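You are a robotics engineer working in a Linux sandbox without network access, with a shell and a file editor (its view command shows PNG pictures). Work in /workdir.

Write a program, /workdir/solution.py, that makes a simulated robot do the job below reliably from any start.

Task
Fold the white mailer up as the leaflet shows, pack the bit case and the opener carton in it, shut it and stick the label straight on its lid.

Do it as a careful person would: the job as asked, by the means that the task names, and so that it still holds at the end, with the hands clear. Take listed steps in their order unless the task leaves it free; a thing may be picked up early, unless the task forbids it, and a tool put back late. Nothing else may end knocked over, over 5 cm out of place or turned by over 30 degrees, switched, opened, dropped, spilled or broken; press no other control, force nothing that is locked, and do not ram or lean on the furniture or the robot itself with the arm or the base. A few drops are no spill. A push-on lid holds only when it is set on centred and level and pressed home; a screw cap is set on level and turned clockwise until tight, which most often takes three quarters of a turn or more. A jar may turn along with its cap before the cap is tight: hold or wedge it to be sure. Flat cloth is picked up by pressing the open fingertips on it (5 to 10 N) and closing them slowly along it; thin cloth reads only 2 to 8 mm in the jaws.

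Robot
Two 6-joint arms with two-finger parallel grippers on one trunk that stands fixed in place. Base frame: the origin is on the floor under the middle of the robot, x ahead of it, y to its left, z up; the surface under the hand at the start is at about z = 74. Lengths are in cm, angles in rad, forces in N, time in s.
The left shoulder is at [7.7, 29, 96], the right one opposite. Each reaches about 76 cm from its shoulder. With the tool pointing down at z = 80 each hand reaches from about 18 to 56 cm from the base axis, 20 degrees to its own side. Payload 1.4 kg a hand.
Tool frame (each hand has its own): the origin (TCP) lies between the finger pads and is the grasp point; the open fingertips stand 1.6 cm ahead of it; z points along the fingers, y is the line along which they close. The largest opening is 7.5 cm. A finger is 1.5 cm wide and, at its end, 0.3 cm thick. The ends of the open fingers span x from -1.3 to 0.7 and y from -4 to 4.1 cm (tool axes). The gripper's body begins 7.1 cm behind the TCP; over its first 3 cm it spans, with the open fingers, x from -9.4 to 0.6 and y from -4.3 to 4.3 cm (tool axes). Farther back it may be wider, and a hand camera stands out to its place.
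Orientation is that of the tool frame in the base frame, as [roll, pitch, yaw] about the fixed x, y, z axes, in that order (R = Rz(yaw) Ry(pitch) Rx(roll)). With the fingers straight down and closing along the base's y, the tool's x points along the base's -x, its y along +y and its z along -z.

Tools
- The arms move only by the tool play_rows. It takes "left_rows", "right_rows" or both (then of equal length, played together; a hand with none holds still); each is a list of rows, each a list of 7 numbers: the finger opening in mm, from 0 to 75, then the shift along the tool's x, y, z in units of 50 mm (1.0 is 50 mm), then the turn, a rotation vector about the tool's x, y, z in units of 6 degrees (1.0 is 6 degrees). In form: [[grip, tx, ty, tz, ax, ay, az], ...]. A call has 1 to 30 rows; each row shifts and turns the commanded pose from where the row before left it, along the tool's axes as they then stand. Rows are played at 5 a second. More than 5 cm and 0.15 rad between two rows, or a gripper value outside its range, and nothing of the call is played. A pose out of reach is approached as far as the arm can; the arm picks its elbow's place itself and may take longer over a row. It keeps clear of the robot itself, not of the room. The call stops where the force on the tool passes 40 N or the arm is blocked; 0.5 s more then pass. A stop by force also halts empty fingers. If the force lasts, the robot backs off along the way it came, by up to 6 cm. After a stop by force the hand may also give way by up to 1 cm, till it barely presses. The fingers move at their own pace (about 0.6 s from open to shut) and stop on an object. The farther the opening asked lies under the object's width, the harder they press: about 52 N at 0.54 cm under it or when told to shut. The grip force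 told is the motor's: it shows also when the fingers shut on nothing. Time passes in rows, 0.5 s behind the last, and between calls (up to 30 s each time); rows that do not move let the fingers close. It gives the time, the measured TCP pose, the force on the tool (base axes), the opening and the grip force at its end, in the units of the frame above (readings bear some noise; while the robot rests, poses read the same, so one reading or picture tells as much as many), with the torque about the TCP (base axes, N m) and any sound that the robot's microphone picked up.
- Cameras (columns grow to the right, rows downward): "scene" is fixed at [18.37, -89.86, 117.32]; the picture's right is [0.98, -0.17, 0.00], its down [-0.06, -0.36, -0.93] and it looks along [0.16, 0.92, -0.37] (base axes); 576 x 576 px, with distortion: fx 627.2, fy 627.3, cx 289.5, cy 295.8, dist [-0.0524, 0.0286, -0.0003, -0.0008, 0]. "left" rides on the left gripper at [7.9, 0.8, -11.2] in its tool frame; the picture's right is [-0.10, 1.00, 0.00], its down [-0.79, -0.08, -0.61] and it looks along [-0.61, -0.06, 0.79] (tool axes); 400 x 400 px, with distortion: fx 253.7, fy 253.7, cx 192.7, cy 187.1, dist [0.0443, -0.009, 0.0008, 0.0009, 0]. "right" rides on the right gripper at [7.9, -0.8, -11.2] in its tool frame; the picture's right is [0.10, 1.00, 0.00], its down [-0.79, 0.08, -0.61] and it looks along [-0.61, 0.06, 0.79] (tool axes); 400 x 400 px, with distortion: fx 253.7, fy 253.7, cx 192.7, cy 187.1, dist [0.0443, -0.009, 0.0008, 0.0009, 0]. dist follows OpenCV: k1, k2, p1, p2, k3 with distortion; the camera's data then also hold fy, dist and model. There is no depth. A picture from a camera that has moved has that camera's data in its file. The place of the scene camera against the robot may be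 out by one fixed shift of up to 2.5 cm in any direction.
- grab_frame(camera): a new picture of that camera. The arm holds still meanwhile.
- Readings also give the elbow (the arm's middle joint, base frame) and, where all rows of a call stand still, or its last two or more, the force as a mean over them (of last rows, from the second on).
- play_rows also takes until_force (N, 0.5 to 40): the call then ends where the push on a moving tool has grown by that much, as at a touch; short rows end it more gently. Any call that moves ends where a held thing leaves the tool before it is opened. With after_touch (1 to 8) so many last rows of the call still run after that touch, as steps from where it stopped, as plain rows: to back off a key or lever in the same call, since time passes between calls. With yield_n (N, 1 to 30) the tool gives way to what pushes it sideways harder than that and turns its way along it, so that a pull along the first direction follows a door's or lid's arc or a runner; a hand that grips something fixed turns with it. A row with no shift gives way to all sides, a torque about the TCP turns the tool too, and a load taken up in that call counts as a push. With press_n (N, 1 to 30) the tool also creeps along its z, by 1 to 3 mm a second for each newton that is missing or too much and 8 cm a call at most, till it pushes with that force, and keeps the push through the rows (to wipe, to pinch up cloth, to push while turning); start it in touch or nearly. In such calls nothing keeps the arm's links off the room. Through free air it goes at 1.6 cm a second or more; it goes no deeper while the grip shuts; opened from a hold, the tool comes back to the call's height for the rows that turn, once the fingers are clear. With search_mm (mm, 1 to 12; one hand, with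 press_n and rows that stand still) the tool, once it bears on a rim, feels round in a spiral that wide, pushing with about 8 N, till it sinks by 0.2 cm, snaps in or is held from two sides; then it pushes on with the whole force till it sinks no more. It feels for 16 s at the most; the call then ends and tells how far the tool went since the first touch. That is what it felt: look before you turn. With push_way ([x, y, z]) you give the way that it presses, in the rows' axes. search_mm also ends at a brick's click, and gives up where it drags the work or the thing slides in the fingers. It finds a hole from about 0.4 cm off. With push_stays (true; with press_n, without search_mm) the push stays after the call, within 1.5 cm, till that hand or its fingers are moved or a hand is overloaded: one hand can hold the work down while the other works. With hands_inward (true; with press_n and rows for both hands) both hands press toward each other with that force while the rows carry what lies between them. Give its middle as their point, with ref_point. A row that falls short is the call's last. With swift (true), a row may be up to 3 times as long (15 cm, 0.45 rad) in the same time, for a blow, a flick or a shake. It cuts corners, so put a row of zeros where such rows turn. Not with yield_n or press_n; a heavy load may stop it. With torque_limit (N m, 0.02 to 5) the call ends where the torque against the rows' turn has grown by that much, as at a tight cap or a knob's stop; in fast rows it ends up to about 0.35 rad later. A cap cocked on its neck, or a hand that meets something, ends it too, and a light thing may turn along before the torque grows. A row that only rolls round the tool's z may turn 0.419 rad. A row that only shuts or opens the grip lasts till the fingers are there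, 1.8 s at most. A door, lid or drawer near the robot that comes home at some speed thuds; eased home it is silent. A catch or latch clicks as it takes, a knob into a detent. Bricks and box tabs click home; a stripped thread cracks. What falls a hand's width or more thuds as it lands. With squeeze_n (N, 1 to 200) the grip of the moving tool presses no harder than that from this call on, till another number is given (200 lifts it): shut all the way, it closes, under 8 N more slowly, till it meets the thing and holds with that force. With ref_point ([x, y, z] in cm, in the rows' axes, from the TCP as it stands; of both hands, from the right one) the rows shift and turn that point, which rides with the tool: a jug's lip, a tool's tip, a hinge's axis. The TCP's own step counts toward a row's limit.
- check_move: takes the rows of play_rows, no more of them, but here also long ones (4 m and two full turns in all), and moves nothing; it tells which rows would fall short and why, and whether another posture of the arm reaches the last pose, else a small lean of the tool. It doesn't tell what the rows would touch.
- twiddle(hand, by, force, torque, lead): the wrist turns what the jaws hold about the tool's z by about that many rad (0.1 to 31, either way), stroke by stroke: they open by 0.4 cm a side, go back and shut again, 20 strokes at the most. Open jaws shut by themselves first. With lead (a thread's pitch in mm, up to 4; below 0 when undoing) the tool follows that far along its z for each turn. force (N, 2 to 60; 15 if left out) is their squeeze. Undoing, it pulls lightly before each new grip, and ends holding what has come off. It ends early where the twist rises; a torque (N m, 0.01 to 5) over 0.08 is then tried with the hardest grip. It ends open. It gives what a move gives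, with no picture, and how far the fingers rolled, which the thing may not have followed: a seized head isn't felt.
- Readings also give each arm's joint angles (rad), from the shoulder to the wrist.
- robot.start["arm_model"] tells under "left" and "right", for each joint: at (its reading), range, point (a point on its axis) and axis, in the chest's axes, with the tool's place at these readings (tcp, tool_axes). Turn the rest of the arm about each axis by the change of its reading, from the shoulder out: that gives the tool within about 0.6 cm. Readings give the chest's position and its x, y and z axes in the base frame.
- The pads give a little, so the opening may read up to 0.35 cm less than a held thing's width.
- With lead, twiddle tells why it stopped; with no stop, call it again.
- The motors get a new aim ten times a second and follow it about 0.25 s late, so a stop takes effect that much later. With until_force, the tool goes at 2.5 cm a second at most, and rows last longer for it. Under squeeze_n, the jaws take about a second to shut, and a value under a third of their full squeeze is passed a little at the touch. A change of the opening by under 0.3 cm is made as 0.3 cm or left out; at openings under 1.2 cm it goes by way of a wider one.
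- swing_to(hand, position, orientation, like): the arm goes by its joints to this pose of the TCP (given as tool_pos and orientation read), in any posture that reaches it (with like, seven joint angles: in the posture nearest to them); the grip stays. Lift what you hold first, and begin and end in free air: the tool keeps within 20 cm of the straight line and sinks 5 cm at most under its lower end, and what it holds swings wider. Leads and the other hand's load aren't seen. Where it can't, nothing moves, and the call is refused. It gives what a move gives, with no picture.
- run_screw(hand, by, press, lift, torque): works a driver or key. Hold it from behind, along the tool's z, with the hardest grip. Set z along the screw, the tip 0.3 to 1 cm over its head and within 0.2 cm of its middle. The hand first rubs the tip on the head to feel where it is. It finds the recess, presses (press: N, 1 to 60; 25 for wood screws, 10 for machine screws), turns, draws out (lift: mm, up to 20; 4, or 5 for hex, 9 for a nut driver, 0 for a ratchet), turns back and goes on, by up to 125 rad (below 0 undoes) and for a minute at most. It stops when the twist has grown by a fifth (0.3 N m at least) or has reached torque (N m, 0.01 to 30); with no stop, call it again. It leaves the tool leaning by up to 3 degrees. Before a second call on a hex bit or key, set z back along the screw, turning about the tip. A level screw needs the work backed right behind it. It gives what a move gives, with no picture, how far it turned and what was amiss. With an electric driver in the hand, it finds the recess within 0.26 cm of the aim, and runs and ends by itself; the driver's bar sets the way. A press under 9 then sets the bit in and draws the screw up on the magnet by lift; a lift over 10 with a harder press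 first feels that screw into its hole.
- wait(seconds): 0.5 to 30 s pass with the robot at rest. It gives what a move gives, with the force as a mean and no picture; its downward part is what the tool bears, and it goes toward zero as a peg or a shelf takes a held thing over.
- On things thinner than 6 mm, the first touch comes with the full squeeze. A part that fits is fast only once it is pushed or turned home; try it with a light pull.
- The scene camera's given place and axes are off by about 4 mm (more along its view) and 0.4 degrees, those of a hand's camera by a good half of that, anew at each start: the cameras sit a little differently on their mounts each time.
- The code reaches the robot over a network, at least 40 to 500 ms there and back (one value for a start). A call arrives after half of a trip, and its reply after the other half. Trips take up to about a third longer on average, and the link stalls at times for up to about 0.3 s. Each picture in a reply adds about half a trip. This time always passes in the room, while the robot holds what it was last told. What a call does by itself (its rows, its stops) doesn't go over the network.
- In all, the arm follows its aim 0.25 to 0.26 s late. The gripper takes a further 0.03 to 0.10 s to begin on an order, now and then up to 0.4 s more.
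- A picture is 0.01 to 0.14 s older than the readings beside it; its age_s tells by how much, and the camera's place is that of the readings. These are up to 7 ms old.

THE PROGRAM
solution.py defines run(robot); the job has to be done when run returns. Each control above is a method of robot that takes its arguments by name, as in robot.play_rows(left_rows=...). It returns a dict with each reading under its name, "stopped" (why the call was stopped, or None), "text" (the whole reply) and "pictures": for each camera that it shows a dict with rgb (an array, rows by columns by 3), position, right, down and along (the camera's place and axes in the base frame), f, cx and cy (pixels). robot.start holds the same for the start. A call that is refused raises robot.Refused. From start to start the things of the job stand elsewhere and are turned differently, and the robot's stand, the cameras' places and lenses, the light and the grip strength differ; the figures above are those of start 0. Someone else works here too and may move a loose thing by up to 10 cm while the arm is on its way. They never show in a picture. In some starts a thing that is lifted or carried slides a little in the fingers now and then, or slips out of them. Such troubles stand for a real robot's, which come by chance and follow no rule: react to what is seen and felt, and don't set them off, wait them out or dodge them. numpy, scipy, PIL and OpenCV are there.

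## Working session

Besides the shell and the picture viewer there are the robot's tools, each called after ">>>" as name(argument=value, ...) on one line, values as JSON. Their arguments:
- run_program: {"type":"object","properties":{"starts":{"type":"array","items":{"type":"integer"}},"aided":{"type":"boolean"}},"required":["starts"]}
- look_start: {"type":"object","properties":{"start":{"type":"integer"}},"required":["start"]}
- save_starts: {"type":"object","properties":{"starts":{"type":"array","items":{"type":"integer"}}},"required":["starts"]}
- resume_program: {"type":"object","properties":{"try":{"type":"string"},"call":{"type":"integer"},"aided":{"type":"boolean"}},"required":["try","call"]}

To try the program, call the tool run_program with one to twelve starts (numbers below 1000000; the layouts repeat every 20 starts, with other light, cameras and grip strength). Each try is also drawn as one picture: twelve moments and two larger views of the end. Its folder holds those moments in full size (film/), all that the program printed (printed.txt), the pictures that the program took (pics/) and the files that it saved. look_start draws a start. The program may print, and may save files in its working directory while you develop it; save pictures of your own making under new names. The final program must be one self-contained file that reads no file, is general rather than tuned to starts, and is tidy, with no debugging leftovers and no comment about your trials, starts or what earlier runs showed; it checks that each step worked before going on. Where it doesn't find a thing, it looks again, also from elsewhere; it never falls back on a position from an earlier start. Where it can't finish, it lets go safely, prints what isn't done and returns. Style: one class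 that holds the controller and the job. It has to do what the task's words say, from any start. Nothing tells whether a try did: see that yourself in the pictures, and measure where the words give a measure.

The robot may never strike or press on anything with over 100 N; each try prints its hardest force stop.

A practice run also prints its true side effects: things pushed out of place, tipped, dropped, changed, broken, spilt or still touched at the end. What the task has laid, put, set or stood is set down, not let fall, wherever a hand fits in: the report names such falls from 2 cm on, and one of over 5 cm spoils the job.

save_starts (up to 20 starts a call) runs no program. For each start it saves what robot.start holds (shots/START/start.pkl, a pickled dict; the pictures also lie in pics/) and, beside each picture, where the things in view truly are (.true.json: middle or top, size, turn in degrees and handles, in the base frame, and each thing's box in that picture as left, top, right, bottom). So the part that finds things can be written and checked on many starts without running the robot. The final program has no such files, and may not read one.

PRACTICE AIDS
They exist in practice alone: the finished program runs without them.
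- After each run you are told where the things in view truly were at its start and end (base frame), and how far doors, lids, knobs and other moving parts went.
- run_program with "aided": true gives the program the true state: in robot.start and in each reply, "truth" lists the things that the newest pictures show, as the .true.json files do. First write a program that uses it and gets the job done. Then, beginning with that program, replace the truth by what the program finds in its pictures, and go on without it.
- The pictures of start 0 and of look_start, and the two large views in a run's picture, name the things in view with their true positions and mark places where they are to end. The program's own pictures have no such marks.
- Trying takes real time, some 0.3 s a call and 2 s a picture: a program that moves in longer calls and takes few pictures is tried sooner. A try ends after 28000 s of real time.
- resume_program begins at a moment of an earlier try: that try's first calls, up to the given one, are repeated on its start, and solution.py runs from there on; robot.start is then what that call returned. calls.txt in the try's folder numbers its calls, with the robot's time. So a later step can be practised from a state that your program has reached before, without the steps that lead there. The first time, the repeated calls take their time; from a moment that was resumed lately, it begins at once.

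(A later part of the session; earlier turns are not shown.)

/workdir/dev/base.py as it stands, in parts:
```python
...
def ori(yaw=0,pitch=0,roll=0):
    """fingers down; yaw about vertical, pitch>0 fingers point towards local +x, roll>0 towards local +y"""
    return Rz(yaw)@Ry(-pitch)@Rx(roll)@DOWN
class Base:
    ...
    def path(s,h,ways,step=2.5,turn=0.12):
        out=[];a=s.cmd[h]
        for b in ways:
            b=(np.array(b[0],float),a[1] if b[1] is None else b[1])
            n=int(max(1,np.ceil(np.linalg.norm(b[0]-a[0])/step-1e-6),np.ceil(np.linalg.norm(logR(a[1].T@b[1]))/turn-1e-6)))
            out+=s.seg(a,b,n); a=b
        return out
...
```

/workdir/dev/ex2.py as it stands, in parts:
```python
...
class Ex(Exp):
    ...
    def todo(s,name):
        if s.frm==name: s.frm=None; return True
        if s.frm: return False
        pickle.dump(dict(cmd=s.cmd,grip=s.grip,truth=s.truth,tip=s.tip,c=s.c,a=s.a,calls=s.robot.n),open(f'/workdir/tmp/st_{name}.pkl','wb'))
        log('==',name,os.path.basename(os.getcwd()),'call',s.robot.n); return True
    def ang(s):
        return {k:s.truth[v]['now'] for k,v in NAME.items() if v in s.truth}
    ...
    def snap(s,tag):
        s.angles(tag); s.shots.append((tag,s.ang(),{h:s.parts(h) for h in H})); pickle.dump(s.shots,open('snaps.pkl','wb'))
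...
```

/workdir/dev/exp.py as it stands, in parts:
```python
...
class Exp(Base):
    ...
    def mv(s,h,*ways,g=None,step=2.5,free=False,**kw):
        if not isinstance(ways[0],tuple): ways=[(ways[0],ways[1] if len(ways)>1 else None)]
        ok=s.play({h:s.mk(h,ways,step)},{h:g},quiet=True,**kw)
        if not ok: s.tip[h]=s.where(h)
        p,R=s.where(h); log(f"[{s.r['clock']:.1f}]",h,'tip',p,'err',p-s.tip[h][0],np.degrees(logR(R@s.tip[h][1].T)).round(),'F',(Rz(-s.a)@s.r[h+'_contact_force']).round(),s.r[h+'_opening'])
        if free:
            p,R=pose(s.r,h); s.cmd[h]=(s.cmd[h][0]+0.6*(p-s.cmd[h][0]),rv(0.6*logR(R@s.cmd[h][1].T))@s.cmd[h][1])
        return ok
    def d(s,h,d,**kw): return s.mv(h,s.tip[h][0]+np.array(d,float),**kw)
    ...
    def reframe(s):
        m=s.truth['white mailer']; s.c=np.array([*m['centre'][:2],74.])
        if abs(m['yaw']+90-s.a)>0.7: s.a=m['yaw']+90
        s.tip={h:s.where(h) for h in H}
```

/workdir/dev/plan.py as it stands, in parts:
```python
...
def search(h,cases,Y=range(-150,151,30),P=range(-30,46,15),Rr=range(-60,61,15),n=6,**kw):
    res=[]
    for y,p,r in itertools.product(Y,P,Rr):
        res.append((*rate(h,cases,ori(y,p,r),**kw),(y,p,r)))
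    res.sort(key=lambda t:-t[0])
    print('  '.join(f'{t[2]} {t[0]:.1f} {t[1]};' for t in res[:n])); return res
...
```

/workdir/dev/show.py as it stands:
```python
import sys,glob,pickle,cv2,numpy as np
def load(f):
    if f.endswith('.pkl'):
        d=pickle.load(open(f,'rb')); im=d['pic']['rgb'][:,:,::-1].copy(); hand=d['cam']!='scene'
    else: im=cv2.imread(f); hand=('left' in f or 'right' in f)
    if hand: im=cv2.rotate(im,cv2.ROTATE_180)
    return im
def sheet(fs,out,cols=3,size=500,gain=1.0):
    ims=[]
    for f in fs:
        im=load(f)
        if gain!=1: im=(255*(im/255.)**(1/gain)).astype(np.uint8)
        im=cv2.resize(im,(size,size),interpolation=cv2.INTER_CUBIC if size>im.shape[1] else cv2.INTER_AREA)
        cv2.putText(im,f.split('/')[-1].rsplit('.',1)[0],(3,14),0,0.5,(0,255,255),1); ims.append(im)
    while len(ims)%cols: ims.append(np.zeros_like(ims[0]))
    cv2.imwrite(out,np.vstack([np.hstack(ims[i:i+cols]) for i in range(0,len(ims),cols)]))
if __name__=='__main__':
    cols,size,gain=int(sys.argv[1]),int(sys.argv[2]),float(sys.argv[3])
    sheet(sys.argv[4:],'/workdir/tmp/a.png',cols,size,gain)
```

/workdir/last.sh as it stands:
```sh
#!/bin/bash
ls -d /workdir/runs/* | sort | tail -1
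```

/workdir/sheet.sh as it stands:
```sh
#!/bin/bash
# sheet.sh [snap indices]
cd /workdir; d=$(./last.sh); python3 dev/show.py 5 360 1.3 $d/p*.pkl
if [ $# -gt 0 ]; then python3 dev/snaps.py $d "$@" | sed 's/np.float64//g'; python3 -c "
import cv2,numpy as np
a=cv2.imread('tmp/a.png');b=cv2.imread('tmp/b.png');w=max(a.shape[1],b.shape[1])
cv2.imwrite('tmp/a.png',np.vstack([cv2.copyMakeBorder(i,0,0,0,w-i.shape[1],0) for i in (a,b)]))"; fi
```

```bash
cd /workdir; cat dev/bm.py dev/hm.py dev/plan.py dev/snaps.py dev/lay.py; python3 -c "
import pickle,numpy as np
print(np.round(pickle.load(open('tmp/lay.pkl','rb')),1))"; cat runs/026*/log.txt
```

```text
from hm import *
def sym(p): return p+[(x,-y) for x,y in p[::-1]]
PAN={'base':(None,None,None,sym([(-5.4,9.33),(5.4,9.33)])),
 'front':('base',(-5.4,0),(0,1),sym([(-11.6,9.0),(-5.4,9.0)])),
 'back':('base',(5.4,0),(0,-1),sym([(5.4,9.0),(11.72,9.0)])),
 'lid':('back',(11.72,0),(0,-1),sym([(11.72,8.15),(22.15,8.15)])),
 'tuck':('lid',(22.15,0),(0,-1),sym([(22.15,7.75),(25.6,7.75),(26.7,7.45),(27.55,6.6),(27.85,5.5)]))}
for n,s in (('L',1),('R',-1)):
    m=lambda p:[(x,s*y) for x,y in p]
    PAN[n+'fear']=('front',(0,s*9.0),(s,0),m([(-11.45,9),(-11.35,11.3),(-9.95,13.75),(-6.1,13.75),(-5.75,13.4),(-5.75,9)]))
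    PAN[n+'bear']=('back',(0,s*9.0),(s,0),m([(11.55,9),(11.4,11.4),(9.95,13.75),(6.1,13.75),(5.75,13.4),(5.75,9)]))
    PAN[n+'wing']=('lid',(0,s*8.15),(s,0),m([(12.05,8.15),(12.05,9.0),(12.35,9.9),(13.1,11.0),(14.4,12.2),(16.5,13.5),(19.6,13.5),(21.55,8.15)]))
    PAN[n+'outer']=('base',(0,s*9.33),(s,0),m([(-5.55,9.33),(-5.55,15.65),(5.55,15.65),(5.55,9.33)]))
    PAN[n+'top']=(n+'outer',(0,s*15.65),(s,0),m([(-5.2,15.65),(-5.2,16.32),(5.2,16.32),(5.2,15.65)]))
    PAN[n+'inner']=(n+'top',(0,s*16.32),(s,0),m([(-5.2,16.32),(-4.85,22.25),(4.85,22.25),(5.2,16.32)]))
NAME={'front':'front wall','back':'back wall','lid':'lid','tuck':'tuck flap'}
for n,w in (('L','left '),('R','right ')):
    NAME.update({n+'fear':w+'front ear',n+'bear':w+'back ear',n+'wing':w+'lid wing',n+'outer':w+'outer wall',n+'top':w+'wall top',n+'inner':w+'inner wall'})
def frames(A):
    F={}
    for n,(par,o,ax,_) in PAN.items():
        if par is None: F[n]=(np.eye(3),np.zeros(3)); continue
        Q=axrot(np.array([*ax,0.]),np.radians(A.get(n,0))); o=np.array([*o,0.13]); R,t=F[par]
        F[n]=(R@Q,R@(o-Q@o)+t)
    return F
def pt(A,n,p):
    R,t=frames(A)[n]; return R@np.array(p,float)+t
def panels(A):
    F=frames(A)
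    return {n:np.array([(x,y,z) for x,y in PAN[n][3] for z in (0,0.26)])@F[n][0].T+F[n][1] for n in PAN}
def _dense(poly):
    P=np.array(poly,float);out=[]
    for a,b in zip(P,np.roll(P,-1,0)):
        k=int(np.linalg.norm(b-a)/0.3)+1; out+=[a+(b-a)*i/k for i in range(k)]
    g=np.mgrid[-12:28:0.4,-23:23:0.4].reshape(2,-1).T
    out+=[q for q in g if cv2.pointPolygonTest(P.astype(np.float32),(float(q[0]),float(q[1])),False)>0]
    return np.c_[out,np.full(len(out),0.13)]
DENSE={n:_dense(PAN[n][3]) for n in PAN}
PN=['tip','mid','fin','tip','mid','fin','body','j6','stalk','cam','j5','brk','j4','fore']
def clear(parts,A,lim=0.6):
    F=frames(A); out={}
    E=[ConvexHull(a).equations for a in parts]
    for n in PAN:
        P=DENSE[n]@F[n][0].T+F[n][1]
        d=[((P@e[:,:3].T+e[:,3]).max(1)).min()-0.13 for e in E]; i=int(np.argmin(d))
        if d[i]<lim: out[n]=(PN[i],round(d[i],1))
    return out
def hh(p1,p2):
    best=(9,)
    for A,B,sw in ((p1,p2,0),(p2,p1,1)):
        for i,a in enumerate(A):
            e=ConvexHull(a).equations
            for j,b in enumerate(B):
                P=np.concatenate([b*(1-t)+np.roll(b,k,0)*t for t in (0,.33,.66) for k in (1,2,4,len(b)//2)])
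                d=(P@e[:,:3].T+e[:,3]).max(1).min()
                if d<best[0]: best=(round(d,1),)+((PN[j],PN[i]) if sw else (PN[i],PN[j]))
    return best
def render(objs,views=((-90,0),(180,0),(180,90),(140,30)),k=8,size=440,centre=(2,0,9)):
    """objs: (points,colour); view: azimuth of the eye, elevation"""
    ims=[]
    for az,el in views:
        e=Rz(az)@Ry(-el)@EX; r=Rz(az)@EY; u=np.cross(e,r)
        im=np.full((size,size,3),255,np.uint8); zb=np.full((size,size),-1e9)
        for P,col in objs:
            Q=np.c_[size/2+(P-centre)@r*k,size/2-(P-centre)@u*k,(P-centre)@e*k]; Hh=ConvexHull(Q)
            for tri,eq in zip(Hh.simplices,Hh.equations):
                if eq[2]<1e-3: continue
                m=np.zeros((size,size),np.uint8); cv2.fillConvexPoly(m,np.round(Q[tri,:2]*8).astype(np.int32),1,shift=3)
                y,x=np.nonzero(m); z=np.clip(-(eq[0]*x+eq[1]*y+eq[3])/eq[2],Q[tri,2].min(),Q[tri,2].max()); w=z>zb[y,x]
                zb[y[w],x[w]]=z[w]; im[y[w],x[w]]=np.array(col)*(0.45+0.55*abs(eq[:3]@[-.35,-.45,.82]))
        ims.append(im)
    return np.hstack(ims)
import numpy as np,cv2
from vis import *
from scipy.spatial import ConvexHull
def boxp(x,y,z): return np.array([[a,b,c] for a in x for b in y for c in z],float)
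def cyl(c,r,ax,l0,l1,n=12):
    a=np.eye(3)[ax];u=np.eye(3)[(ax+1)%3];v=np.eye(3)[(ax+2)%3]
    return np.array([np.array(c)+a*l+r*(u*np.cos(t)+v*np.sin(t)) for l in (l0,l1) for t in np.arange(n)*2*np.pi/n])
def hand(h,p,R,g=7.5):
    """convex parts in the base frame; p is the TCP"""
    s=SG[h]; parts=[]
    for k in (1,-1):
        y=g/2
        parts.append([(x,k*(y+t),z) for x,z,T in [(0.6,1.6,.3),(-0.6,1.6,.3),(0.6,-0.7,.5),(-2.4,-0.7,.5)] for t in (0,T)])
        parts.append([(x,k*(y+t),z) for x,z,T in [(0.6,-0.7,.5),(-2.4,-0.7,.5),(0.6,-5.5,2),(-4.6,-3.3,.6),(-4.6,-5.5,2)] for t in (0,T)])
        parts.append([(x,k*(y+t),z) for x,z,T in [(-4.6,-3.3,.6),(-9.4,-5.5,.6),(0.6,-5.5,2),(0.6,-7.1,2),(-9.4,-7.1,2)] for t in (0,T)])
    parts.append(boxp((-9.0,0.4),(-4.3,4.3),(-7.1,-9.3)))
    parts.append(cyl((-4.4,0,0),2.9,2,-9.3,-18.6))
    parts.append(boxp((-1.5,7.0),(s*0.8-.4,s*0.8+.4),(-11.0,-12.2)))
    parts.append(boxp((6.9,9.5),(s*0.8-1.1,s*0.8+1.1),(-10.4,-13.0)))
    out=[np.array(a,float)@R.T+p for a in parts]
    q,_=aik(h,p,R); _,_,P,A=afk(h,q,True)
    R4=np.c_[A[4]*s,A[3],np.cross(A[4]*s,A[3])]; W=P[4]
    out.append(cyl((0,0,0),2.9,0,3.3,8.3)@R4.T+W)
    out.append(boxp((-3.5,5),(-2.5,2.5),(1,6))@R4.T+W)
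    out.append(cyl((0,0,7.4),3.2,1,-3.5,3.5)@R4.T+W)
    d=P[3]-P[2]; d/=np.linalg.norm(d); F=np.c_[d,A[3],np.cross(d,A[3])]
    out.append(boxp((0,25),(-3,3),(-2.5,3.5))@F.T+P[2])
    return out
def wire(im,P,parts,col,k=1):
    for a in parts:
        uv=proj(P,a)*k+(k-1)/2
        cv2.polylines(im,[cv2.convexHull(uv.astype(np.int32))],True,col,1)
if __name__=='__main__':
    import pickle
    from base import pose
    ims=[]
    for s in (0,2,13):
        st=pickle.load(open(f'/workdir/shots/{s}/start.pkl','rb')); P=st['pictures']['scene']; k=3
        im=cv2.resize((255*(P['rgb'][:,:,::-1]/255.)**0.6).astype(np.uint8),None,fx=k,fy=k,interpolation=cv2.INTER_CUBIC)
        p,R=pose(st,'right'); wire(im,P,hand('right',p,R),(0,255,0),k)
        c=(proj(P,p+[0,0,12])*k).astype(int); im=cv2.copyMakeBorder(im,500,500,500,500,0)
        ims.append(im[c[1]+50:c[1]+950,c[0]+180:c[0]+820])
    cv2.imwrite('/workdir/tmp/a.png',np.hstack(ims))
from bm import *
from base import ori
import itertools,functools
np.set_printoptions(suppress=True,precision=1,linewidth=200)
def surf(a,d=1.2):
    Hh=ConvexHull(a); out=[]
    for t in Hh.simplices:
        A,B,C=a[t]; n=int(max(np.linalg.norm(B-A),np.linalg.norm(C-A),np.linalg.norm(C-B))/d)+1
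        out+=[A+(B-A)*i/n+(C-A)*j/n for i in range(n+1) for j in range(n+1-i)]
    out=np.array(out); _,k=np.unique(np.round(out/d*1.3),axis=0,return_index=True)
    return np.vstack([a,out[k]])
def eqs(a): return np.unique(ConvexHull(a).equations.round(4),axis=0)
@functools.lru_cache(None)
def local(h,g):
    R=DOWN; p=np.array([30,20.*SG[h],85]); P=hand(h,p,R,g/10); q=aik(h,p,R)[0]; Fr=fr(h,q,p,R)
    L=[(a-Fr[k][1])@Fr[k][0] for a,k in zip(P,KK)]
    return [eqs(a) for a in L],[surf(a) for a in L]
KK=[0]*10+[1,1,1,2]
def fr(h,q,p,R):
    _,_,P,A=afk(h,q,True); s=SG[h]
    d=P[3]-P[2]; d/=np.linalg.norm(d)
    return [(R,p),(np.c_[A[4]*s,A[3],np.cross(A[4]*s,A[3])],P[4]),(np.c_[d,A[3],np.cross(d,A[3])],P[2])]
class Hand:
    def __init__(s,h,tip,o,g,box):
        Q=Rz(box[2]); s.c=np.array([box[0],box[1],74.]); s.Q=Q; R=Q@o; p=s.c+Q@np.array(tip,float)-R@[0,0,1.6]
        s.q,s.m=aik(h,p,R); s.E,s.S=local(h,g); s.F=[(Q.T@a,Q.T@(b-s.c)) for a,b in fr(h,s.q,p,R)]
        s.P=[a@s.F[k][0].T+s.F[k][1] for a,k in zip(s.S,KK)]
    def dist(s,X,skip=()):
        Y=[(X-t)@R for R,t in s.F]
        return min(((Y[k]@e[:,:3].T+e[:,3]).max(1).min(),PN[i]) for i,(e,k) in enumerate(zip(s.E,KK)) if i not in skip)
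    def world(s,feeder=None):
        B=np.vstack([s.P[i] for i in range(6,14)]); W=np.vstack(s.P[:13])@s.Q.T+s.c
        out=[(np.maximum(16-0+0*W[:,0],0).max()*0+np.maximum(W[:,0]-16,W[:,2]-86.5).min()+0.8,'plate'),(B[:,2].min(),'table')]
        A=np.vstack(s.P)
        if feeder is not None: out.append((np.maximum(np.maximum(A[:,1]-feeder[1],feeder[0]-A[:,0]),A[:,2]-7.5).min(),'feeder'))
        return min(out)
def cloud(A,skip=()):
    F=frames(A); return np.vstack([DENSE[n][::2]@F[n][0].T+F[n][1] for n in PAN if n not in skip])
BOXES=[(35,-9,0),(35,4,0)]
def rate(h,cases,o,g=0,boxes=BOXES,feeder=None,cap=9):
    """cases: (tip,A,touched panels,other hand (h,tip,o,g) or None)"""
    out=[]
    for box in boxes:
        for tip,A,touch,oth in cases:
            a=Hand(h,tip,o,g,box); out.append((a.m*10,'reach'))
            if a.m<0: return out[-1]
            out.append(a.world(feeder))
            if out[-1][0]<cap-9: return out[-1]
            key=(tuple(A.items()),touch)
            if key not in CL: CL[key]=(cloud(A,touch),cloud(A,[n for n in PAN if n not in touch]) if touch else None)
            X,T=CL[key]; d=a.dist(X[X[:,2]>0.3]) if (X[:,2]>0.3).any() else (9,''); out.append((d[0]-0.13,'box-'+d[1]))
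            if T is not None: d=a.dist(T,(0,1,3,4)); out.append((d[0]+0.5,'own-'+d[1]))
            if oth:
                k=(oth[0],tuple(oth[1]),oth[2].tobytes(),oth[3],box)
                if k not in CL: CL[k]=np.vstack(Hand(*oth,box).P)
                d=a.dist(CL[k]); out.append((d[0]-1,'hand-'+d[1]))
    return min(out)
CL={}
def search(h,cases,Y=range(-150,151,30),P=range(-30,46,15),Rr=range(-60,61,15),n=6,**kw):
    res=[]
    for y,p,r in itertools.product(Y,P,Rr):
        res.append((*rate(h,cases,ori(y,p,r),**kw),(y,p,r)))
    res.sort(key=lambda t:-t[0])
    print('  '.join(f'{t[2]} {t[0]:.1f} {t[1]};' for t in res[:n])); return res
def draw(items,f='/workdir/tmp/a.png',box=(35,-3,0)):
    rows=[]
    for A,hs in items:
        ob=[(p,(235,235,235)) for p in panels(A).values()]
        for h,tip,o,g in hs:
            Q=Rz(box[2]); c=np.array([box[0],box[1],74.]); R=Q@o
            ob+=[((a-c)@Q,(80,160,255) if h=='left' else (255,170,90)) for a in hand(h,c+Q@np.array(tip,float)-R@[0,0,1.6],R,g/10)]
        rows.append(render(ob,k=6,size=340))
    cv2.imwrite(f,np.vstack(rows))
L,R='left','right'
import sys,pickle; sys.path.insert(0,'/workdir/dev')
from bm import *
S=pickle.load(open(sys.argv[1]+'/snaps.pkl','rb')); sel=[int(a) for a in sys.argv[2:]] or range(len(S))
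rows=[]
for i in sel:
    tag,A,Hn=S[i]
    print(i,tag,{h:clear(p,A) for h,p in Hn.items()},hh(Hn['left'],Hn['right']))
    im=render([(p,(235,235,235)) for p in panels(A).values()]+[(p,(80,160,255)) for p in Hn['left']]+[(p,(255,170,90)) for p in Hn['right']],k=6.5,size=360)
    cv2.putText(im,f'{i} {tag}',(3,14),0,0.5,(0,0,0),1); rows.append(im)
cv2.imwrite('/workdir/tmp/b.png',np.vstack(rows))
import sys; sys.path.insert(0,'/workdir/dev')
from flat import *
import pickle,json,glob
def truth(s):
    T={}
    for c in ('scene','left','right'):
        d=json.load(open(f'/workdir/shots/{s}/pics/000_{c}.true.json'))
        for t in (d if isinstance(d,list) else d.get('things',d)): T[t['name']]=t
    return T
def rect(t):
    a,b=t['size'][:2]; return np.array([[a,b,0],[a,-b,0],[-a,-b,0],[-a,b,0]])/2@Rz(t['yaw']).T+t['centre']
if __name__=='__main__':
  ims=[]
  for s in range(20):
    T=truth(s); m=T['white mailer']; c=np.array([*m['centre'][:2],74]); a=(m['yaw']+180)%180-90
    im=np.full((260,380,3),255,np.uint8); k=3.2
    px=lambda P:np.c_[190-P[:,1]*k,260-P[:,0]*k].astype(np.int32)
    cv2.polylines(im,[px(np.c_[POLY,np.zeros(len(POLY))]@Rz(a).T+c)],True,(0,0,0))
    txt=[]
    for n,col in (('bit case',(0,150,0)),('opener carton',(0,100,255)),('label',(255,0,0))):
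        if n in T:
            cv2.polylines(im,[px(rect(T[n]))],True,col); txt.append((n[:3],((T[n]['centre']-c)@Rz(a))[:2].round(),round(T[n]['yaw']-a)))
    if 'label' in T:
        l=T['label']; f=dict(size=[12,11.8],yaw=l['yaw'],centre=np.array(l['centre'])+Rz(l['yaw'])@[0,4.3,0]); cv2.polylines(im,[px(rect(f))],True,(80,80,80))
    cv2.line(im,(0,int(260-14*k)),(380,int(260-14*k)),(0,0,255)); cv2.line(im,(0,int(260-38*k)),(380,int(260-38*k)),(200,200,255)); cv2.line(im,(190,0),(190,260),(200,200,255))
    cv2.putText(im,f'{s} x{c[0]:.0f} y{c[1]:.0f} a{a:.0f}',(3,14),0,0.5,(0,0,0),1); cv2.rectangle(im,(0,0),(379,259),(0,0,0)); ims.append(im); print(s,c[:2],a,*txt)
  cv2.imwrite('/workdir/tmp/a.png',np.vstack([np.hstack(ims[i:i+5]) for i in range(0,20,5)]))
[[ 29.2  -3.4   9. ]
 [ 26.   -4.1 -25. ]
 [ 30.3  -7.4   5. ]
 [ 36.9  -8.   -8. ]
 [ 34.7   0.9 -15. ]
 [ 28.5  -4.8   1. ]
 [ 41.3   2.1  -9. ]
 [ 35.2 -14.4  -4. ]
 [ 32.5 -19.2  -7. ]
 [ 33.1 -10.9  18. ]
 [ 27.8  -0.1  -3. ]
 [ 37.8   2.7   3. ]
 [ 38.8   7.4  24. ]
 [ 29.1 -16.5  -1. ]
 [ 27.5  -1.  -26. ]
 [ 42.8  -1.    9. ]
 [ 28.6  -7.8 -14. ]
 [ 31.2  -1.3 -10. ]
 [ 32.4 -14.1  -4. ]
 [ 40.9 -11.5  31. ]]
[23.4] left tip [16.15 13.74  4.83] err [ 0.13  0.04 -0.15] [ 0. -0.  0.] F [-4. -1.  2.] 7.5
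[24.5] right tip [13.62  2.06  3.02] err [ 0.12  0.06 -0.25] [-0. -0.  0.] F [ 8.  3. -1.] 0.0
[27.9] right tip [-1.08  0.17  1.99] err [-0.08  0.17 -0.01] [ 0. -0. -0.] F [-0. -0.  2.] 0.0
[30.2] right tip [-1.53 -0.55 -0.53] err [-0.53 -0.55 -0.86] [-0.  1.  0.] F [-4. -1. 27.] 0.0
[33.0] left tip [17.35  8.95  3.82] err [-0.17 -0.04  0.05] [ 0. -0. -0.] F [-3.  1.  2.] 7.5
    under Lwing=18 | box [0.11 0.19 0.1 ] 0 0
[36.1] left tip [ 5.14  8.78 14.57] err [ 0.41  0.28 -0.57] [ 1. -0.  2.] F [ 4.  1. -3.] 7.5
    top back=80 lid=6 Lwing=33 | box [0.11 0.19 0.1 ] 0 0
    wait back=80 lid=6 Lwing=33 | box [0.11 0.19 0.1 ] 0 0
    wait back=80 lid=6 Lwing=33 | box [0.11 0.19 0.1 ] 0 0
    wait back=80 lid=6 Lwing=33 | box [0.11 0.19 0.1 ] 0 0
[45.7] left tip [15.94  8.52  8.64] err [ 0.05  0.03 -0.04] [ 0. -0.  0.] F [-1.  0.  2.] 7.5
       rel back=40 Lwing=16 | box [0.11 0.19 0.1 ] 0 0
[47.3] left tip [12.83 16.32  9.54] err [-0.06 -0.18 -0.13] [0. 0. 1.] F [ 4.  0. -3.] 7.5
    out back=40 Lwing=16 | box [0.11 0.19 0.1 ] 0 0
[49.0] right tip [-0.96 -0.19  4.79] err [ 0.04 -0.19 -0.54] [-0.  0. -0.] F [-0.  1. -3.] 0.0
== tip 026_start11 call 21
[51.6] left tip [-0.13 24.08 16.08] err [-0.13  0.08  0.08] [-0.  0.  0.] F [ 1.  0. -2.] 7.5
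!!! reach right -0.004403066888128387 [39.04 66.41 27.83 71.76 99.26 37.23]
[55.8] right tip [10.32 -0.16  9.85] err [-0.08 -0.16 -0.26] [-0.  0.  0.] F [ 7.  5. -0.] 0.0
    pre back=40 Lwing=16 | box [0.  0.  0.1] 0 0
!!! reach right -1.4437185609237813 [35.69 83.47 13.76 68.28 98.58 33.92]
[57.2] right cmd [62.34 10.4  79.06] err [-14.11  -6.54   7.3 ] rot [ 0.4 -0.4  0.1] F [-3.1, -2.7, 0.5] open 0.0 ["right hand out of reach, approached as far as the arm can: row 2 (row 2: the arm can't take that pose from thi"]
[57.2] right tip [11.06  0.17 10.1 ] err [0. 0. 0.] [0. 0. 0.] F [-3. -3.  0.] 0.0
    tipped back=40 Lwing=16 | box [0.  0.  0.1] 0 0
!!! reach right -2.29026108850845 [35.74 72.77 13.76 78.5  98.6  33.86]
```

View /workdir/start0/pics/000_scene.png

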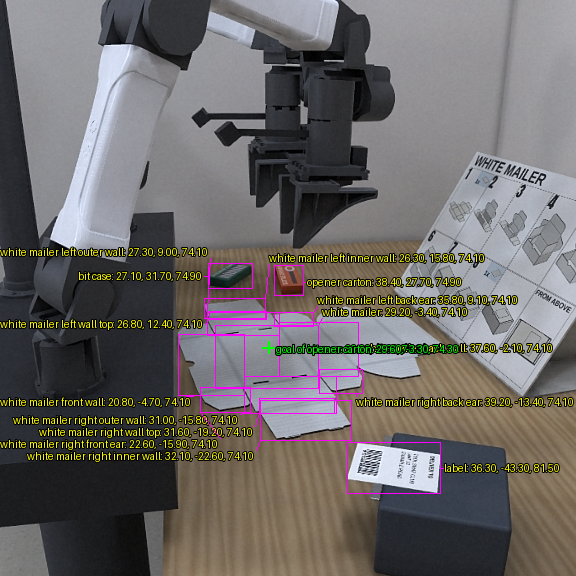

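```bash
cd /workdir; cat > solution.py <<'E'
import sys; sys.path.insert(0,'/workdir/dev')
from ex2 import *
rad=np.radians
def run(robot):
    b=Ex(robot,11,'tip'); L,R=H
    if b.todo('tip'):
        s=b.ang()['back']; o=ori(20,40,10)
        arc=lambda a,r=9.5:[5.4+r*np.cos(rad(a))-0.6*np.sin(rad(a)),-2,r*np.sin(rad(a))+0.6]
        b.mv(L,[0,24,16],ori(0,0,-20),free=True)
        b.mv(R,([0,0,9],None),(arc(s+20),o),free=True); b.snap('pre')
        b.mv(R,*[(arc(a),o) for a in np.linspace(s+20,3,8)],step=1.5); b.snap('tipped'); b.pic('scene')
        b.mv(R,([13,-4,12],None),([8,-22,18],ori(0,10,15)),free=True); b.pic(R); b.pic(L); b.snap('free'); b.pic('scene')
    b.todo('front')
E
```

```text
(no output)
```

>>> resume_program(try="026_start11", call=21, aided=true)

```text
start 11: the program ran to its end; ended at 62 s after 8 calls; force stops 0; side effects: none; picture: runs/027_start11/film.png
truly, at the start (base frame, cm): white mailer middle [37.8, 2.7, 74.1], turned -87.0 degrees; bit case middle [37.4, 34.9, 74.9], turned -164.0 degrees; white mailer inside top [38.2, 2.7, 74.3], turned -87.0 degrees; opener carton middle [54.1, 35.6, 74.9], turned -175.0 degrees; label middle [50.2, -30.5, 81.5], turned -74.0 degrees; white mailer left inner wall middle [36.9, 22.1, 74.1], turned to 0.0 degrees (shut 90.0, open 0.0); white mailer left wall top middle [37.0, 18.6, 74.1], turned to 0.0 degrees (shut 90.0, open 0.0); white mailer left outer wall middle [37.2, 15.1, 74.1], turned to -0.0 degrees (shut 90.0, open 0.0); white mailer left front ear middle [28.8, 13.6, 74.1], turned to -0.0 degrees (shut 90.0, open 0.0); white mailer left back ear middle [45.6, 14.4, 74.1], turned to 0.0 degrees (shut 90.0, open 0.0); white mailer left lid wing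 middle [54.2, 14.0, 74.1], turned to 0.0 degrees (shut 90.0, open 0.0); white mailer front wall middle [29.3, 2.3, 74.1], turned to 0.0 degrees (shut 90.0, open 0.0); white mailer back wall middle [46.3, 3.1, 74.1], turned to -0.0 degrees (shut 90.0, open 0.0); label feeder middle [54.3, -29.3, 77.7], turned -74.0 degrees; white mailer right inner wall middle [38.7, -16.7, 74.1], turned to 0.0 degrees (shut 90.0, open 0.0); white mailer lid middle [54.7, 3.5, 74.1], turned to -0.0 degrees (shut 90.0, open 0.0)
truly, at the end (base frame, cm): white mailer middle [39.1, 2.8, 77.6], turned -87.0 degrees; bit case middle [37.4, 34.9, 74.9], turned -164.0 degrees; white mailer inside top [39.5, 2.9, 77.4], turned -87.0 degrees; opener carton middle [54.1, 35.6, 74.9], turned -175.0 degrees; label middle [50.2, -30.5, 81.5], turned -74.0 degrees; white mailer left inner wall middle [38.0, 22.2, 77.6], turned to -0.0 degrees (shut 90.0, open 0.0); white mailer left wall top middle [38.2, 18.8, 77.6], turned to -0.0 degrees (shut 90.0, open 0.0); white mailer left front ear middle [31.9, 13.8, 82.8], turned to 0.0 degrees (shut 90.0, open 0.0); white mailer right inner wall middle [40.1, -16.6, 77.6], turned to -0.0 degrees (shut 90.0, open 0.0); white mailer right wall top middle [39.9, -13.1, 77.6], turned to -0.0 degrees (shut 90.0, open 0.0); white mailer left outer wall middle [38.4, 15.3, 77.6], turned to 0.0 degrees (shut 90.0, open 0.0); white mailer right outer wall middle [39.7, -9.7, 77.6], turned to -0.0 degrees (shut 90.0, open 0.0); label feeder middle [54.3, -29.3, 77.7], turned -74.0 degrees; white mailer right front ear middle [33.1, -8.9, 82.8], turned to 0.0 degrees (shut 90.0, open 0.0); white mailer right back ear middle [46.9, -8.2, 74.2], turned to 0.0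 degrees (shut 90.0, open 0.0); white mailer left back ear middle [45.7, 14.6, 74.2], turned to 0.0 degrees (shut 90.0, open 0.0)
truly, parts that move: white mailer left inner wall turns from 90 (shut) to 0 (open) degrees: 0 at the start, 0 to 0 on the way, -0 at the end; white mailer left wall top turns from 90 (shut) to 0 (open) degrees: 0 at the start, 0 to 0 on the way, -0 at the end; white mailer left outer wall turns from 90 (shut) to 0 (open) degrees: -0 at the start, -0 to -0 on the way, 0 at the end; white mailer left front ear turns from 90 (shut) to 0 (open) degrees: -0 at the start, -0 to -0 on the way, 0 at the end; white mailer left back ear turns from 90 (shut) to 0 (open) degrees: 0 at the start, 0 to 0 on the way, 0 at the end; white mailer left lid wing turns from 90 (shut) to 0 (open) degrees: 0 at the start, 0 to 32.8 on the way, 16.1 at the end; white mailer front wall turns from 90 (shut) to 0 (open) degrees: 0 at the start, 0 to 0 on the way, 0 at the end; white mailer back wall turns from 90 (shut) to 0 (open) degrees: -0 at the start, -0 to 79.7 on the way, 38.4 at the end
```

```bash
cd /workdir; cat $(./last.sh)/log.txt; ./sheet.sh 1
```

```text
[51.6] left tip [-0.11 24.1  16.08] err [-0.11  0.1   0.08] [-0.  0.  0.] F [ 2. -1. -2.] 7.5
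[54.9] right tip [ 9.73 -2.18  8.81] err [ 0.09 -0.18 -0.01] [-0. -0.  0.] F [-0.  0.  3.] 0.0
    pre back=40 Lwing=16 | box [0.  0.  0.1] 0 0
[57.3] right tip [14.79 -2.3   0.97] err [-0.07 -0.3  -0.13] [-0.  0. -0.] F [-5. -2.  1.] 0.0
    tipped back=38 Lwing=16 | box [ 1.4  -0.07  3.6 ] 0 39
[61.0] right tip [  8.09 -21.99  17.77] err [ 0.09  0.01 -0.23] [-0. -1. -0.] F [-3. -0. -1.] 0.0
    free back=38 Lwing=16 | box [ 1.4  -0.07  3.6 ] 0 39
== front 027_start11 call 29
1 tipped {'left': {}, 'right': {'lid': ('mid', (-0.9))}} (9,)
```

View /workdir/tmp/a.png

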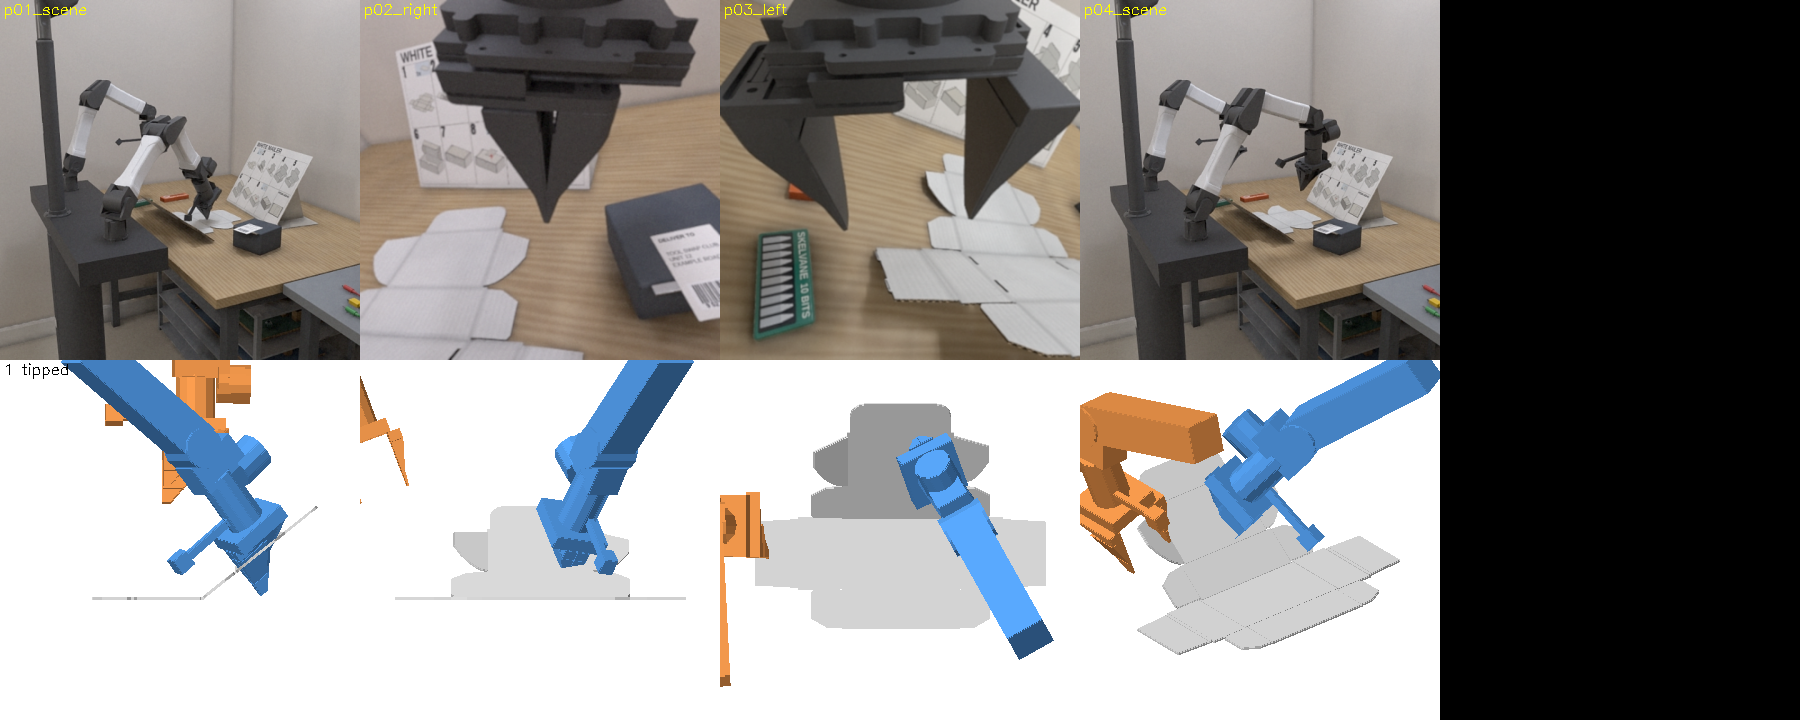

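```bash
cd /workdir; cat > solution.py <<'E'
import sys; sys.path.insert(0,'/workdir/dev')
from ex2 import *
rad=np.radians
def run(robot):
    b=Ex(robot,11,'front'); L,R=H
    if b.todo('front'):
        t=rad(39); u=np.array([-np.cos(t),0,np.sin(t)]); E=np.array([5.4,3.5,0.13])+17*u
        o=ori(-90,0,40); 
        b.mv(L,([-9,16,19],ori(-45,0,15)),(E+3*u+[0,0,1],o),g=60,free=True)
        b.mv(L,E-3.0*u+[0,0,-0.3],step=1); b.snap('around')
        b.d(L,[0,0,0],g=0); b.snap('pinched'); b.pic('scene')
        def at(th,X=-5.4-3,z=0.13,F=0):
            a=rad(th); return (np.array([X,0.8,z])+3.2*np.array([-np.cos(a),0,np.sin(a)]),ori(-90,0,90-th),[0,0,-F])
        b.mv(L,at(55,z=8),at(55,z=0.13,F=4),step=1); b.snap('down')
        b.mv(L,*[at(x,F=6) for x in np.linspace(60,90,5)],step=1); b.snap('90')
        b.mv(L,*[at(x,F=6) for x in np.linspace(95,130,6)],step=1); b.snap('130'); b.pic('scene')
        b.mv(L,*[at(x,F=6) for x in np.linspace(125,90,6)],step=1); b.snap('90')
        b.mv(L,at(90),g=40); b.d(L,[0,0,6],free=True); b.snap('rel'); b.pic('scene'); b.reframe()
    b.todo('back')
E
```

```text
(no output)
```

>>> resume_program(try="027_start11", call=29, aided=true)

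```text
start 11: the program ran to its end; ended at 86 s after 12 calls; force stops 0; side effects: none; picture: runs/028_start11/film.png
truly, at the start (base frame, cm): white mailer middle [37.8, 2.7, 74.1], turned -87.0 degrees; bit case middle [37.4, 34.9, 74.9], turned -164.0 degrees; white mailer inside top [38.2, 2.7, 74.3], turned -87.0 degrees; opener carton middle [54.1, 35.6, 74.9], turned -175.0 degrees; label middle [50.2, -30.5, 81.5], turned -74.0 degrees; white mailer left inner wall middle [36.9, 22.1, 74.1], turned to 0.0 degrees (shut 90.0, open 0.0); white mailer left wall top middle [37.0, 18.6, 74.1], turned to 0.0 degrees (shut 90.0, open 0.0); white mailer left outer wall middle [37.2, 15.1, 74.1], turned to -0.0 degrees (shut 90.0, open 0.0); white mailer left front ear middle [28.8, 13.6, 74.1], turned to -0.0 degrees (shut 90.0, open 0.0); white mailer left back ear middle [45.6, 14.4, 74.1], turned to 0.0 degrees (shut 90.0, open 0.0); white mailer left lid wing middle [54.2, 14.0, 74.1], turned to 0.0 degrees (shut 90.0, open 0.0); white mailer front wall middle [29.3, 2.3, 74.1], turned to 0.0 degrees (shut 90.0, open 0.0); white mailer back wall middle [46.3, 3.1, 74.1], turned to -0.0 degrees (shut 90.0, open 0.0); label feeder middle [54.3, -29.3, 77.7], turned -74.0 degrees; white mailer right inner wall middle [38.7, -16.7, 74.1], turned to 0.0 degrees (shut 90.0, open 0.0); white mailer lid middle [54.7, 3.5, 74.1], turned to -0.0 degrees (shut 90.0, open 0.0)
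truly, at the end (base frame, cm): white mailer middle [35.0, 0.1, 74.1], turned -88.0 degrees; bit case middle [37.4, 34.9, 74.9], turned -164.0 degrees; white mailer inside top [35.4, 0.1, 74.3], turned -88.0 degrees; opener carton middle [54.1, 35.6, 74.9], turned -175.0 degrees; label middle [50.2, -30.5, 81.5], turned -74.0 degrees; white mailer front wall middle [28.4, -0.1, 77.0], turned to 66.0 degrees (shut 90.0, open 0.0); white mailer left front ear middle [28.0, 11.2, 76.9], turned to 0.0 degrees (shut 90.0, open 0.0); white mailer left outer wall middle [34.5, 12.6, 74.2], turned to 0.1 degrees (shut 90.0, open 0.0); white mailer right lid wing middle [49.9, -9.8, 81.3], turned to 0.1 degrees (shut 90.0, open 0.0); white mailer back wall middle [42.9, 0.4, 76.1], turned to 37.9 degrees (shut 90.0, open 0.0); white mailer right front ear middle [28.9, -11.5, 76.9], turned to 0.0 degrees (shut 90.0, open 0.0); white mailer left wall top middle [34.4, 16.1, 74.2], turned to -0.0 degrees (shut 90.0, open 0.0); white mailer left back ear middle [42.4, 11.8, 76.0], turned to 0.0 degrees (shut 90.0, open 0.0); white mailer left inner wall middle [34.3, 19.5, 74.2], turned to -0.0 degrees (shut 90.0, open 0.0); white mailer right back ear middle [43.2, -10.9, 76.0], turned to 0.0 degrees (shut 90.0, open 0.0); white mailer right outer wall middle [35.5, -12.4, 74.2], turned to 0.1 degrees (shut 90.0, open 0.0)
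truly, parts that move: white mailer left inner wall turns from 90 (shut) to 0 (open) degrees: 0 at the start, 0 to 0 on the way, -0 at the end; white mailer left wall top turns from 90 (shut) to 0 (open) degrees: 0 at the start, 0 to 0 on the way, -0 at the end; white mailer left outer wall turns from 90 (shut) to 0 (open) degrees: -0 at the start, -0 to 0.2 on the way, 0.1 at the end; white mailer left front ear turns from 90 (shut) to 0 (open) degrees: -0 at the start, -0 to -0 on the way, 0 at the end; white mailer left back ear turns from 90 (shut) to 0 (open) degrees: 0 at the start, 0 to 0 on the way, 0 at the end; white mailer left lid wing turns from 90 (shut) to 0 (open) degrees: 0 at the start, 0 to 16.2 on the way, 16.1 at the end; white mailer front wall turns from 90 (shut) to 0 (open) degrees: 0 at the start, 0 to 124.9 on the way, 66 at the end; white mailer back wall turns from 90 (shut) to 0 (open) degrees: -0 at the start, -0 to 39.9 on the way, 37.9 at the end
```

```bash
cd /workdir; cat $(./last.sh)/log.txt; ./sheet.sh 4
```

```text
[66.5] left tip [-10.3    3.48  13.48] err [-0.16 -0.02 -0.24] [-0.  0.  0.] F [ 0. -2.  1.] 6.0
[68.7] left tip [-5.46  3.67  8.77] err [0.02 0.17 0.13] [ 0. -1.  0.] F [-1.  1.  2.] 6.0
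    around back=38 Lwing=16 | box [ 1.4  -0.07  3.6 ] 0 39
[70.0] left tip [-5.2   3.61  8.91] err [0.28 0.11 0.26] [ 0. -1.  0.] F [-1.  1. -0.] 0.23
    pinched front=11 back=38 Lwing=16 | box [ 1.2  -0.06  3.5 ] 0 37
[73.9] left tip [-9.94  1.08  2.78] err [0.29 0.28 0.03] [ 0. -1.  0.] F [-2.  0.  3.] 0.23
    down front=52 back=38 Lwing=16 | box [-2.73 -2.67  0.3 ] 0 2
[76.7] left tip [-8.27  1.    3.15] err [ 0.13  0.2  -0.18] [ 0. -1. -0.] F [-4.  4.  2.] 0.23
    90 front=89 back=38 Lwing=16 | box [-2.83 -2.66  0.2 ] 0 0
!!! reach left -0.1164159025310143 [ 38.55  75.37  42.04  94.68  64.19 -56.03]
[79.6] left cmd [32.67  3.7  77.72] err [-0.48  0.3   0.95] rot [ 1.  -2.9  0.8] F [-0.7, -0.9, 6.8] open 0.23 ['left hand out of reach, approached as far as the arm can: row 11 (row 11: joint 4 at its end (1 is at the shou']
[79.6] left tip [-6.19  1.08  2.66] err [0. 0. 0.] [0. 0. 0.] F [-1. -1.  7.] 0.23
    130 front=125 back=38 Lwing=16 | box [-2.83 -2.66  0.2 ] -1 0
!!! reach left 0.014002910947989333 [ 39.44  68.29  52.79  87.2   66.05 -53.12]
[83.1] left tip [-8.35  1.18  3.08] err [ 0.05  0.38 -0.25] [ 0.  0. -1.] F [ 1. -3. 14.] 0.23
    90 front=90 back=38 Lwing=16 | box [-3.02 -2.46  0.2 ] -1 0
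[84.3] left tip [-8.29  0.9   2.55] err [ 0.11  0.1  -0.78] [-0. -0. -1.] F [-0.  0. -0.] 4.03
[85.6] left tip [-8.29  0.96  8.56] err [ 0.11  0.16 -0.77] [-0. -0. -1.] F [ 1. -0. -2.] 4.03
    rel front=66 back=38 Lwing=16 | box [-2.83 -2.56  0.1 ] -1 0
== back 028_start11 call 41
4 130 {'left': {'front': ('mid', (0.5))}, 'right': {}} ((7.4), 'brk', 'mid')
```

View /workdir/tmp/a.png

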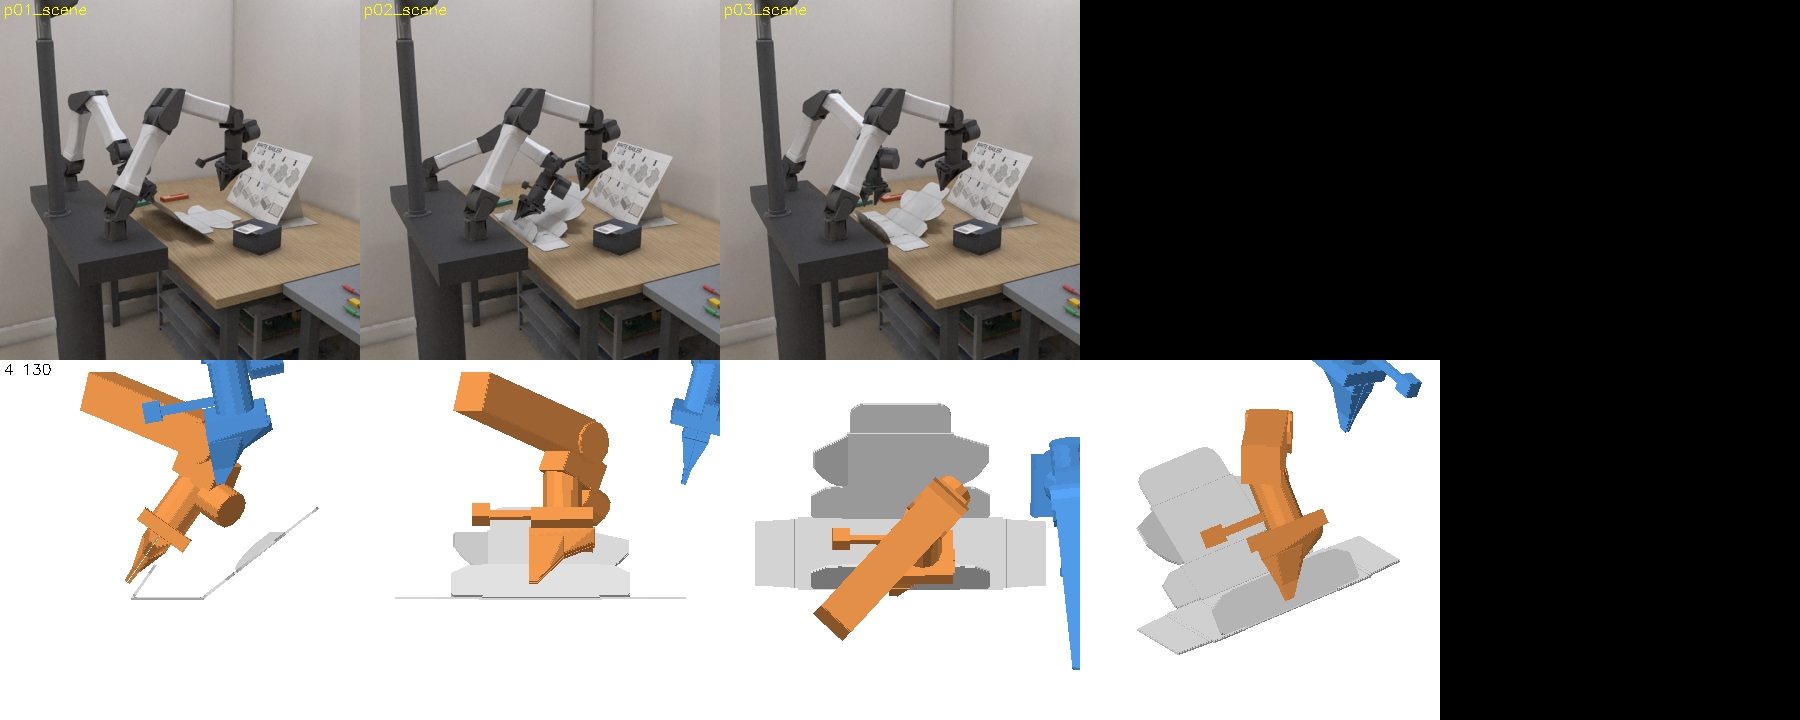

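```bash
cd /workdir; cat > tmp/q.py <<'E'
import sys; sys.path.insert(0,'/workdir/dev')
from plan import *
rad=np.radians
arc=lambda a,r=12,Y=5:[5.4+r*np.cos(rad(a))+0.7*np.sin(rad(a)),Y,r*np.sin(rad(a))-0.7*np.cos(rad(a))]
BX=[(36,-6,0),(36,3,0)]
A=lambda a:dict(front=66,back=a,lid=8 if a>40 else 0,Lwing=16)
print('pusher')
search(L,[(arc(a+4),A(a),('lid','Lwing'),None) for a in (38,80,128)],Y=range(-30,61,15),P=range(-30,31,15),Rr=range(-85,-49,10),boxes=BX,n=8)
o=ori(15,0,-75)
for X in (-1,-2.5):
  print('holder',X)
  search(R,[([X,0,0.5],dict(back=a,lid=8,front=45),('base',),(L,arc(a+4),o,0)) for a in (90,128)],Y=range(-30,151,30),P=range(-30,46,15),Rr=range(-45,46,15),boxes=BX,n=8)
E
python3 tmp/q.py
```

```text
pusher
(-15, 30, -55) 0.6 box-mid;  (0, 15, -55) 0.6 own-fin;  (15, 30, -55) 0.2 own-fin;  (30, 15, -55) 0.2 own-fin;  (0, 30, -65) 0.2 own-fin;  (0, -15, -55) 0.1 own-fin;  (0, 0, -55) 0.1 box-mid;  (15, 15, -55) 0.0 own-fin;
holder -1
(120, 30, 30) -0.0 reach;  (60, -15, 30) -0.2 reach;  (150, 15, 30) -0.2 reach;  (0, 15, -45) -0.3 reach;  (0, 45, -45) -0.4 table;  (30, 45, -45) -0.4 table;  (60, 45, -45) -0.4 table;  (90, 45, -45) -0.4 table;
holder -2.5
(90, 0, -45) 0.1 box-mid;  (90, 15, -45) -0.0 box-fin;  (90, 45, 45) -0.2 reach;  (90, 30, 45) -0.2 reach;  (30, -30, 15) -0.2 reach;  (150, -30, -30) -0.3 plate;  (150, 30, 0) -0.3 reach;  (0, 45, -45) -0.4 table;
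```

```bash
cd /workdir; cat > solution.py <<'E'
import sys; sys.path.insert(0,'/workdir/dev')
from ex2 import *
rad=np.radians
def run(robot):
    b=Ex(robot,11,'back'); L,R=H
    if b.todo('back'):
        o=ori(0,0,0)
        b.mv(R,([1,-18.8,10],o),([1,-18.8,2],o),g=60,free=True); b.mv(R,([1,-18.8,0.1],o),([1,-18.8,0.1],o,[0,0,-28]),step=0.7)
        arc=lambda a,r=12,Y=5:np.array([5.4+r*np.cos(rad(a))+0.7*np.sin(rad(a)),Y,r*np.sin(rad(a))-0.7*np.cos(rad(a))])
        o=ori(0,15,-55)
        b.mv(L,([-6,12,12],ori(-45,0,0)),([8,20,10],ori(0,15,-35)),(arc(15,Y=17)+[0,0,3],o),(arc(15,Y=5),o),g=0,free=True); b.snap('under')
        for a0,a1 in ((15,90),(90,115),(115,140)):
            b.mv(L,*[(arc(a),o) for a in np.linspace(a0,a1,7)[1:]],step=2); b.snap('top')
        b.pic('scene')
        b.mv(L,*[(arc(a),o) for a in np.linspace(140,50,7)[1:]],step=2.5); b.snap('rel')
        b.mv(L,arc(50,Y=19),free=True); b.d(R,[0,0,8],free=True); b.snap('rel');b.pic('scene'); b.reframe()
    b.todo('ears')
E
```

```text
(no output)
```

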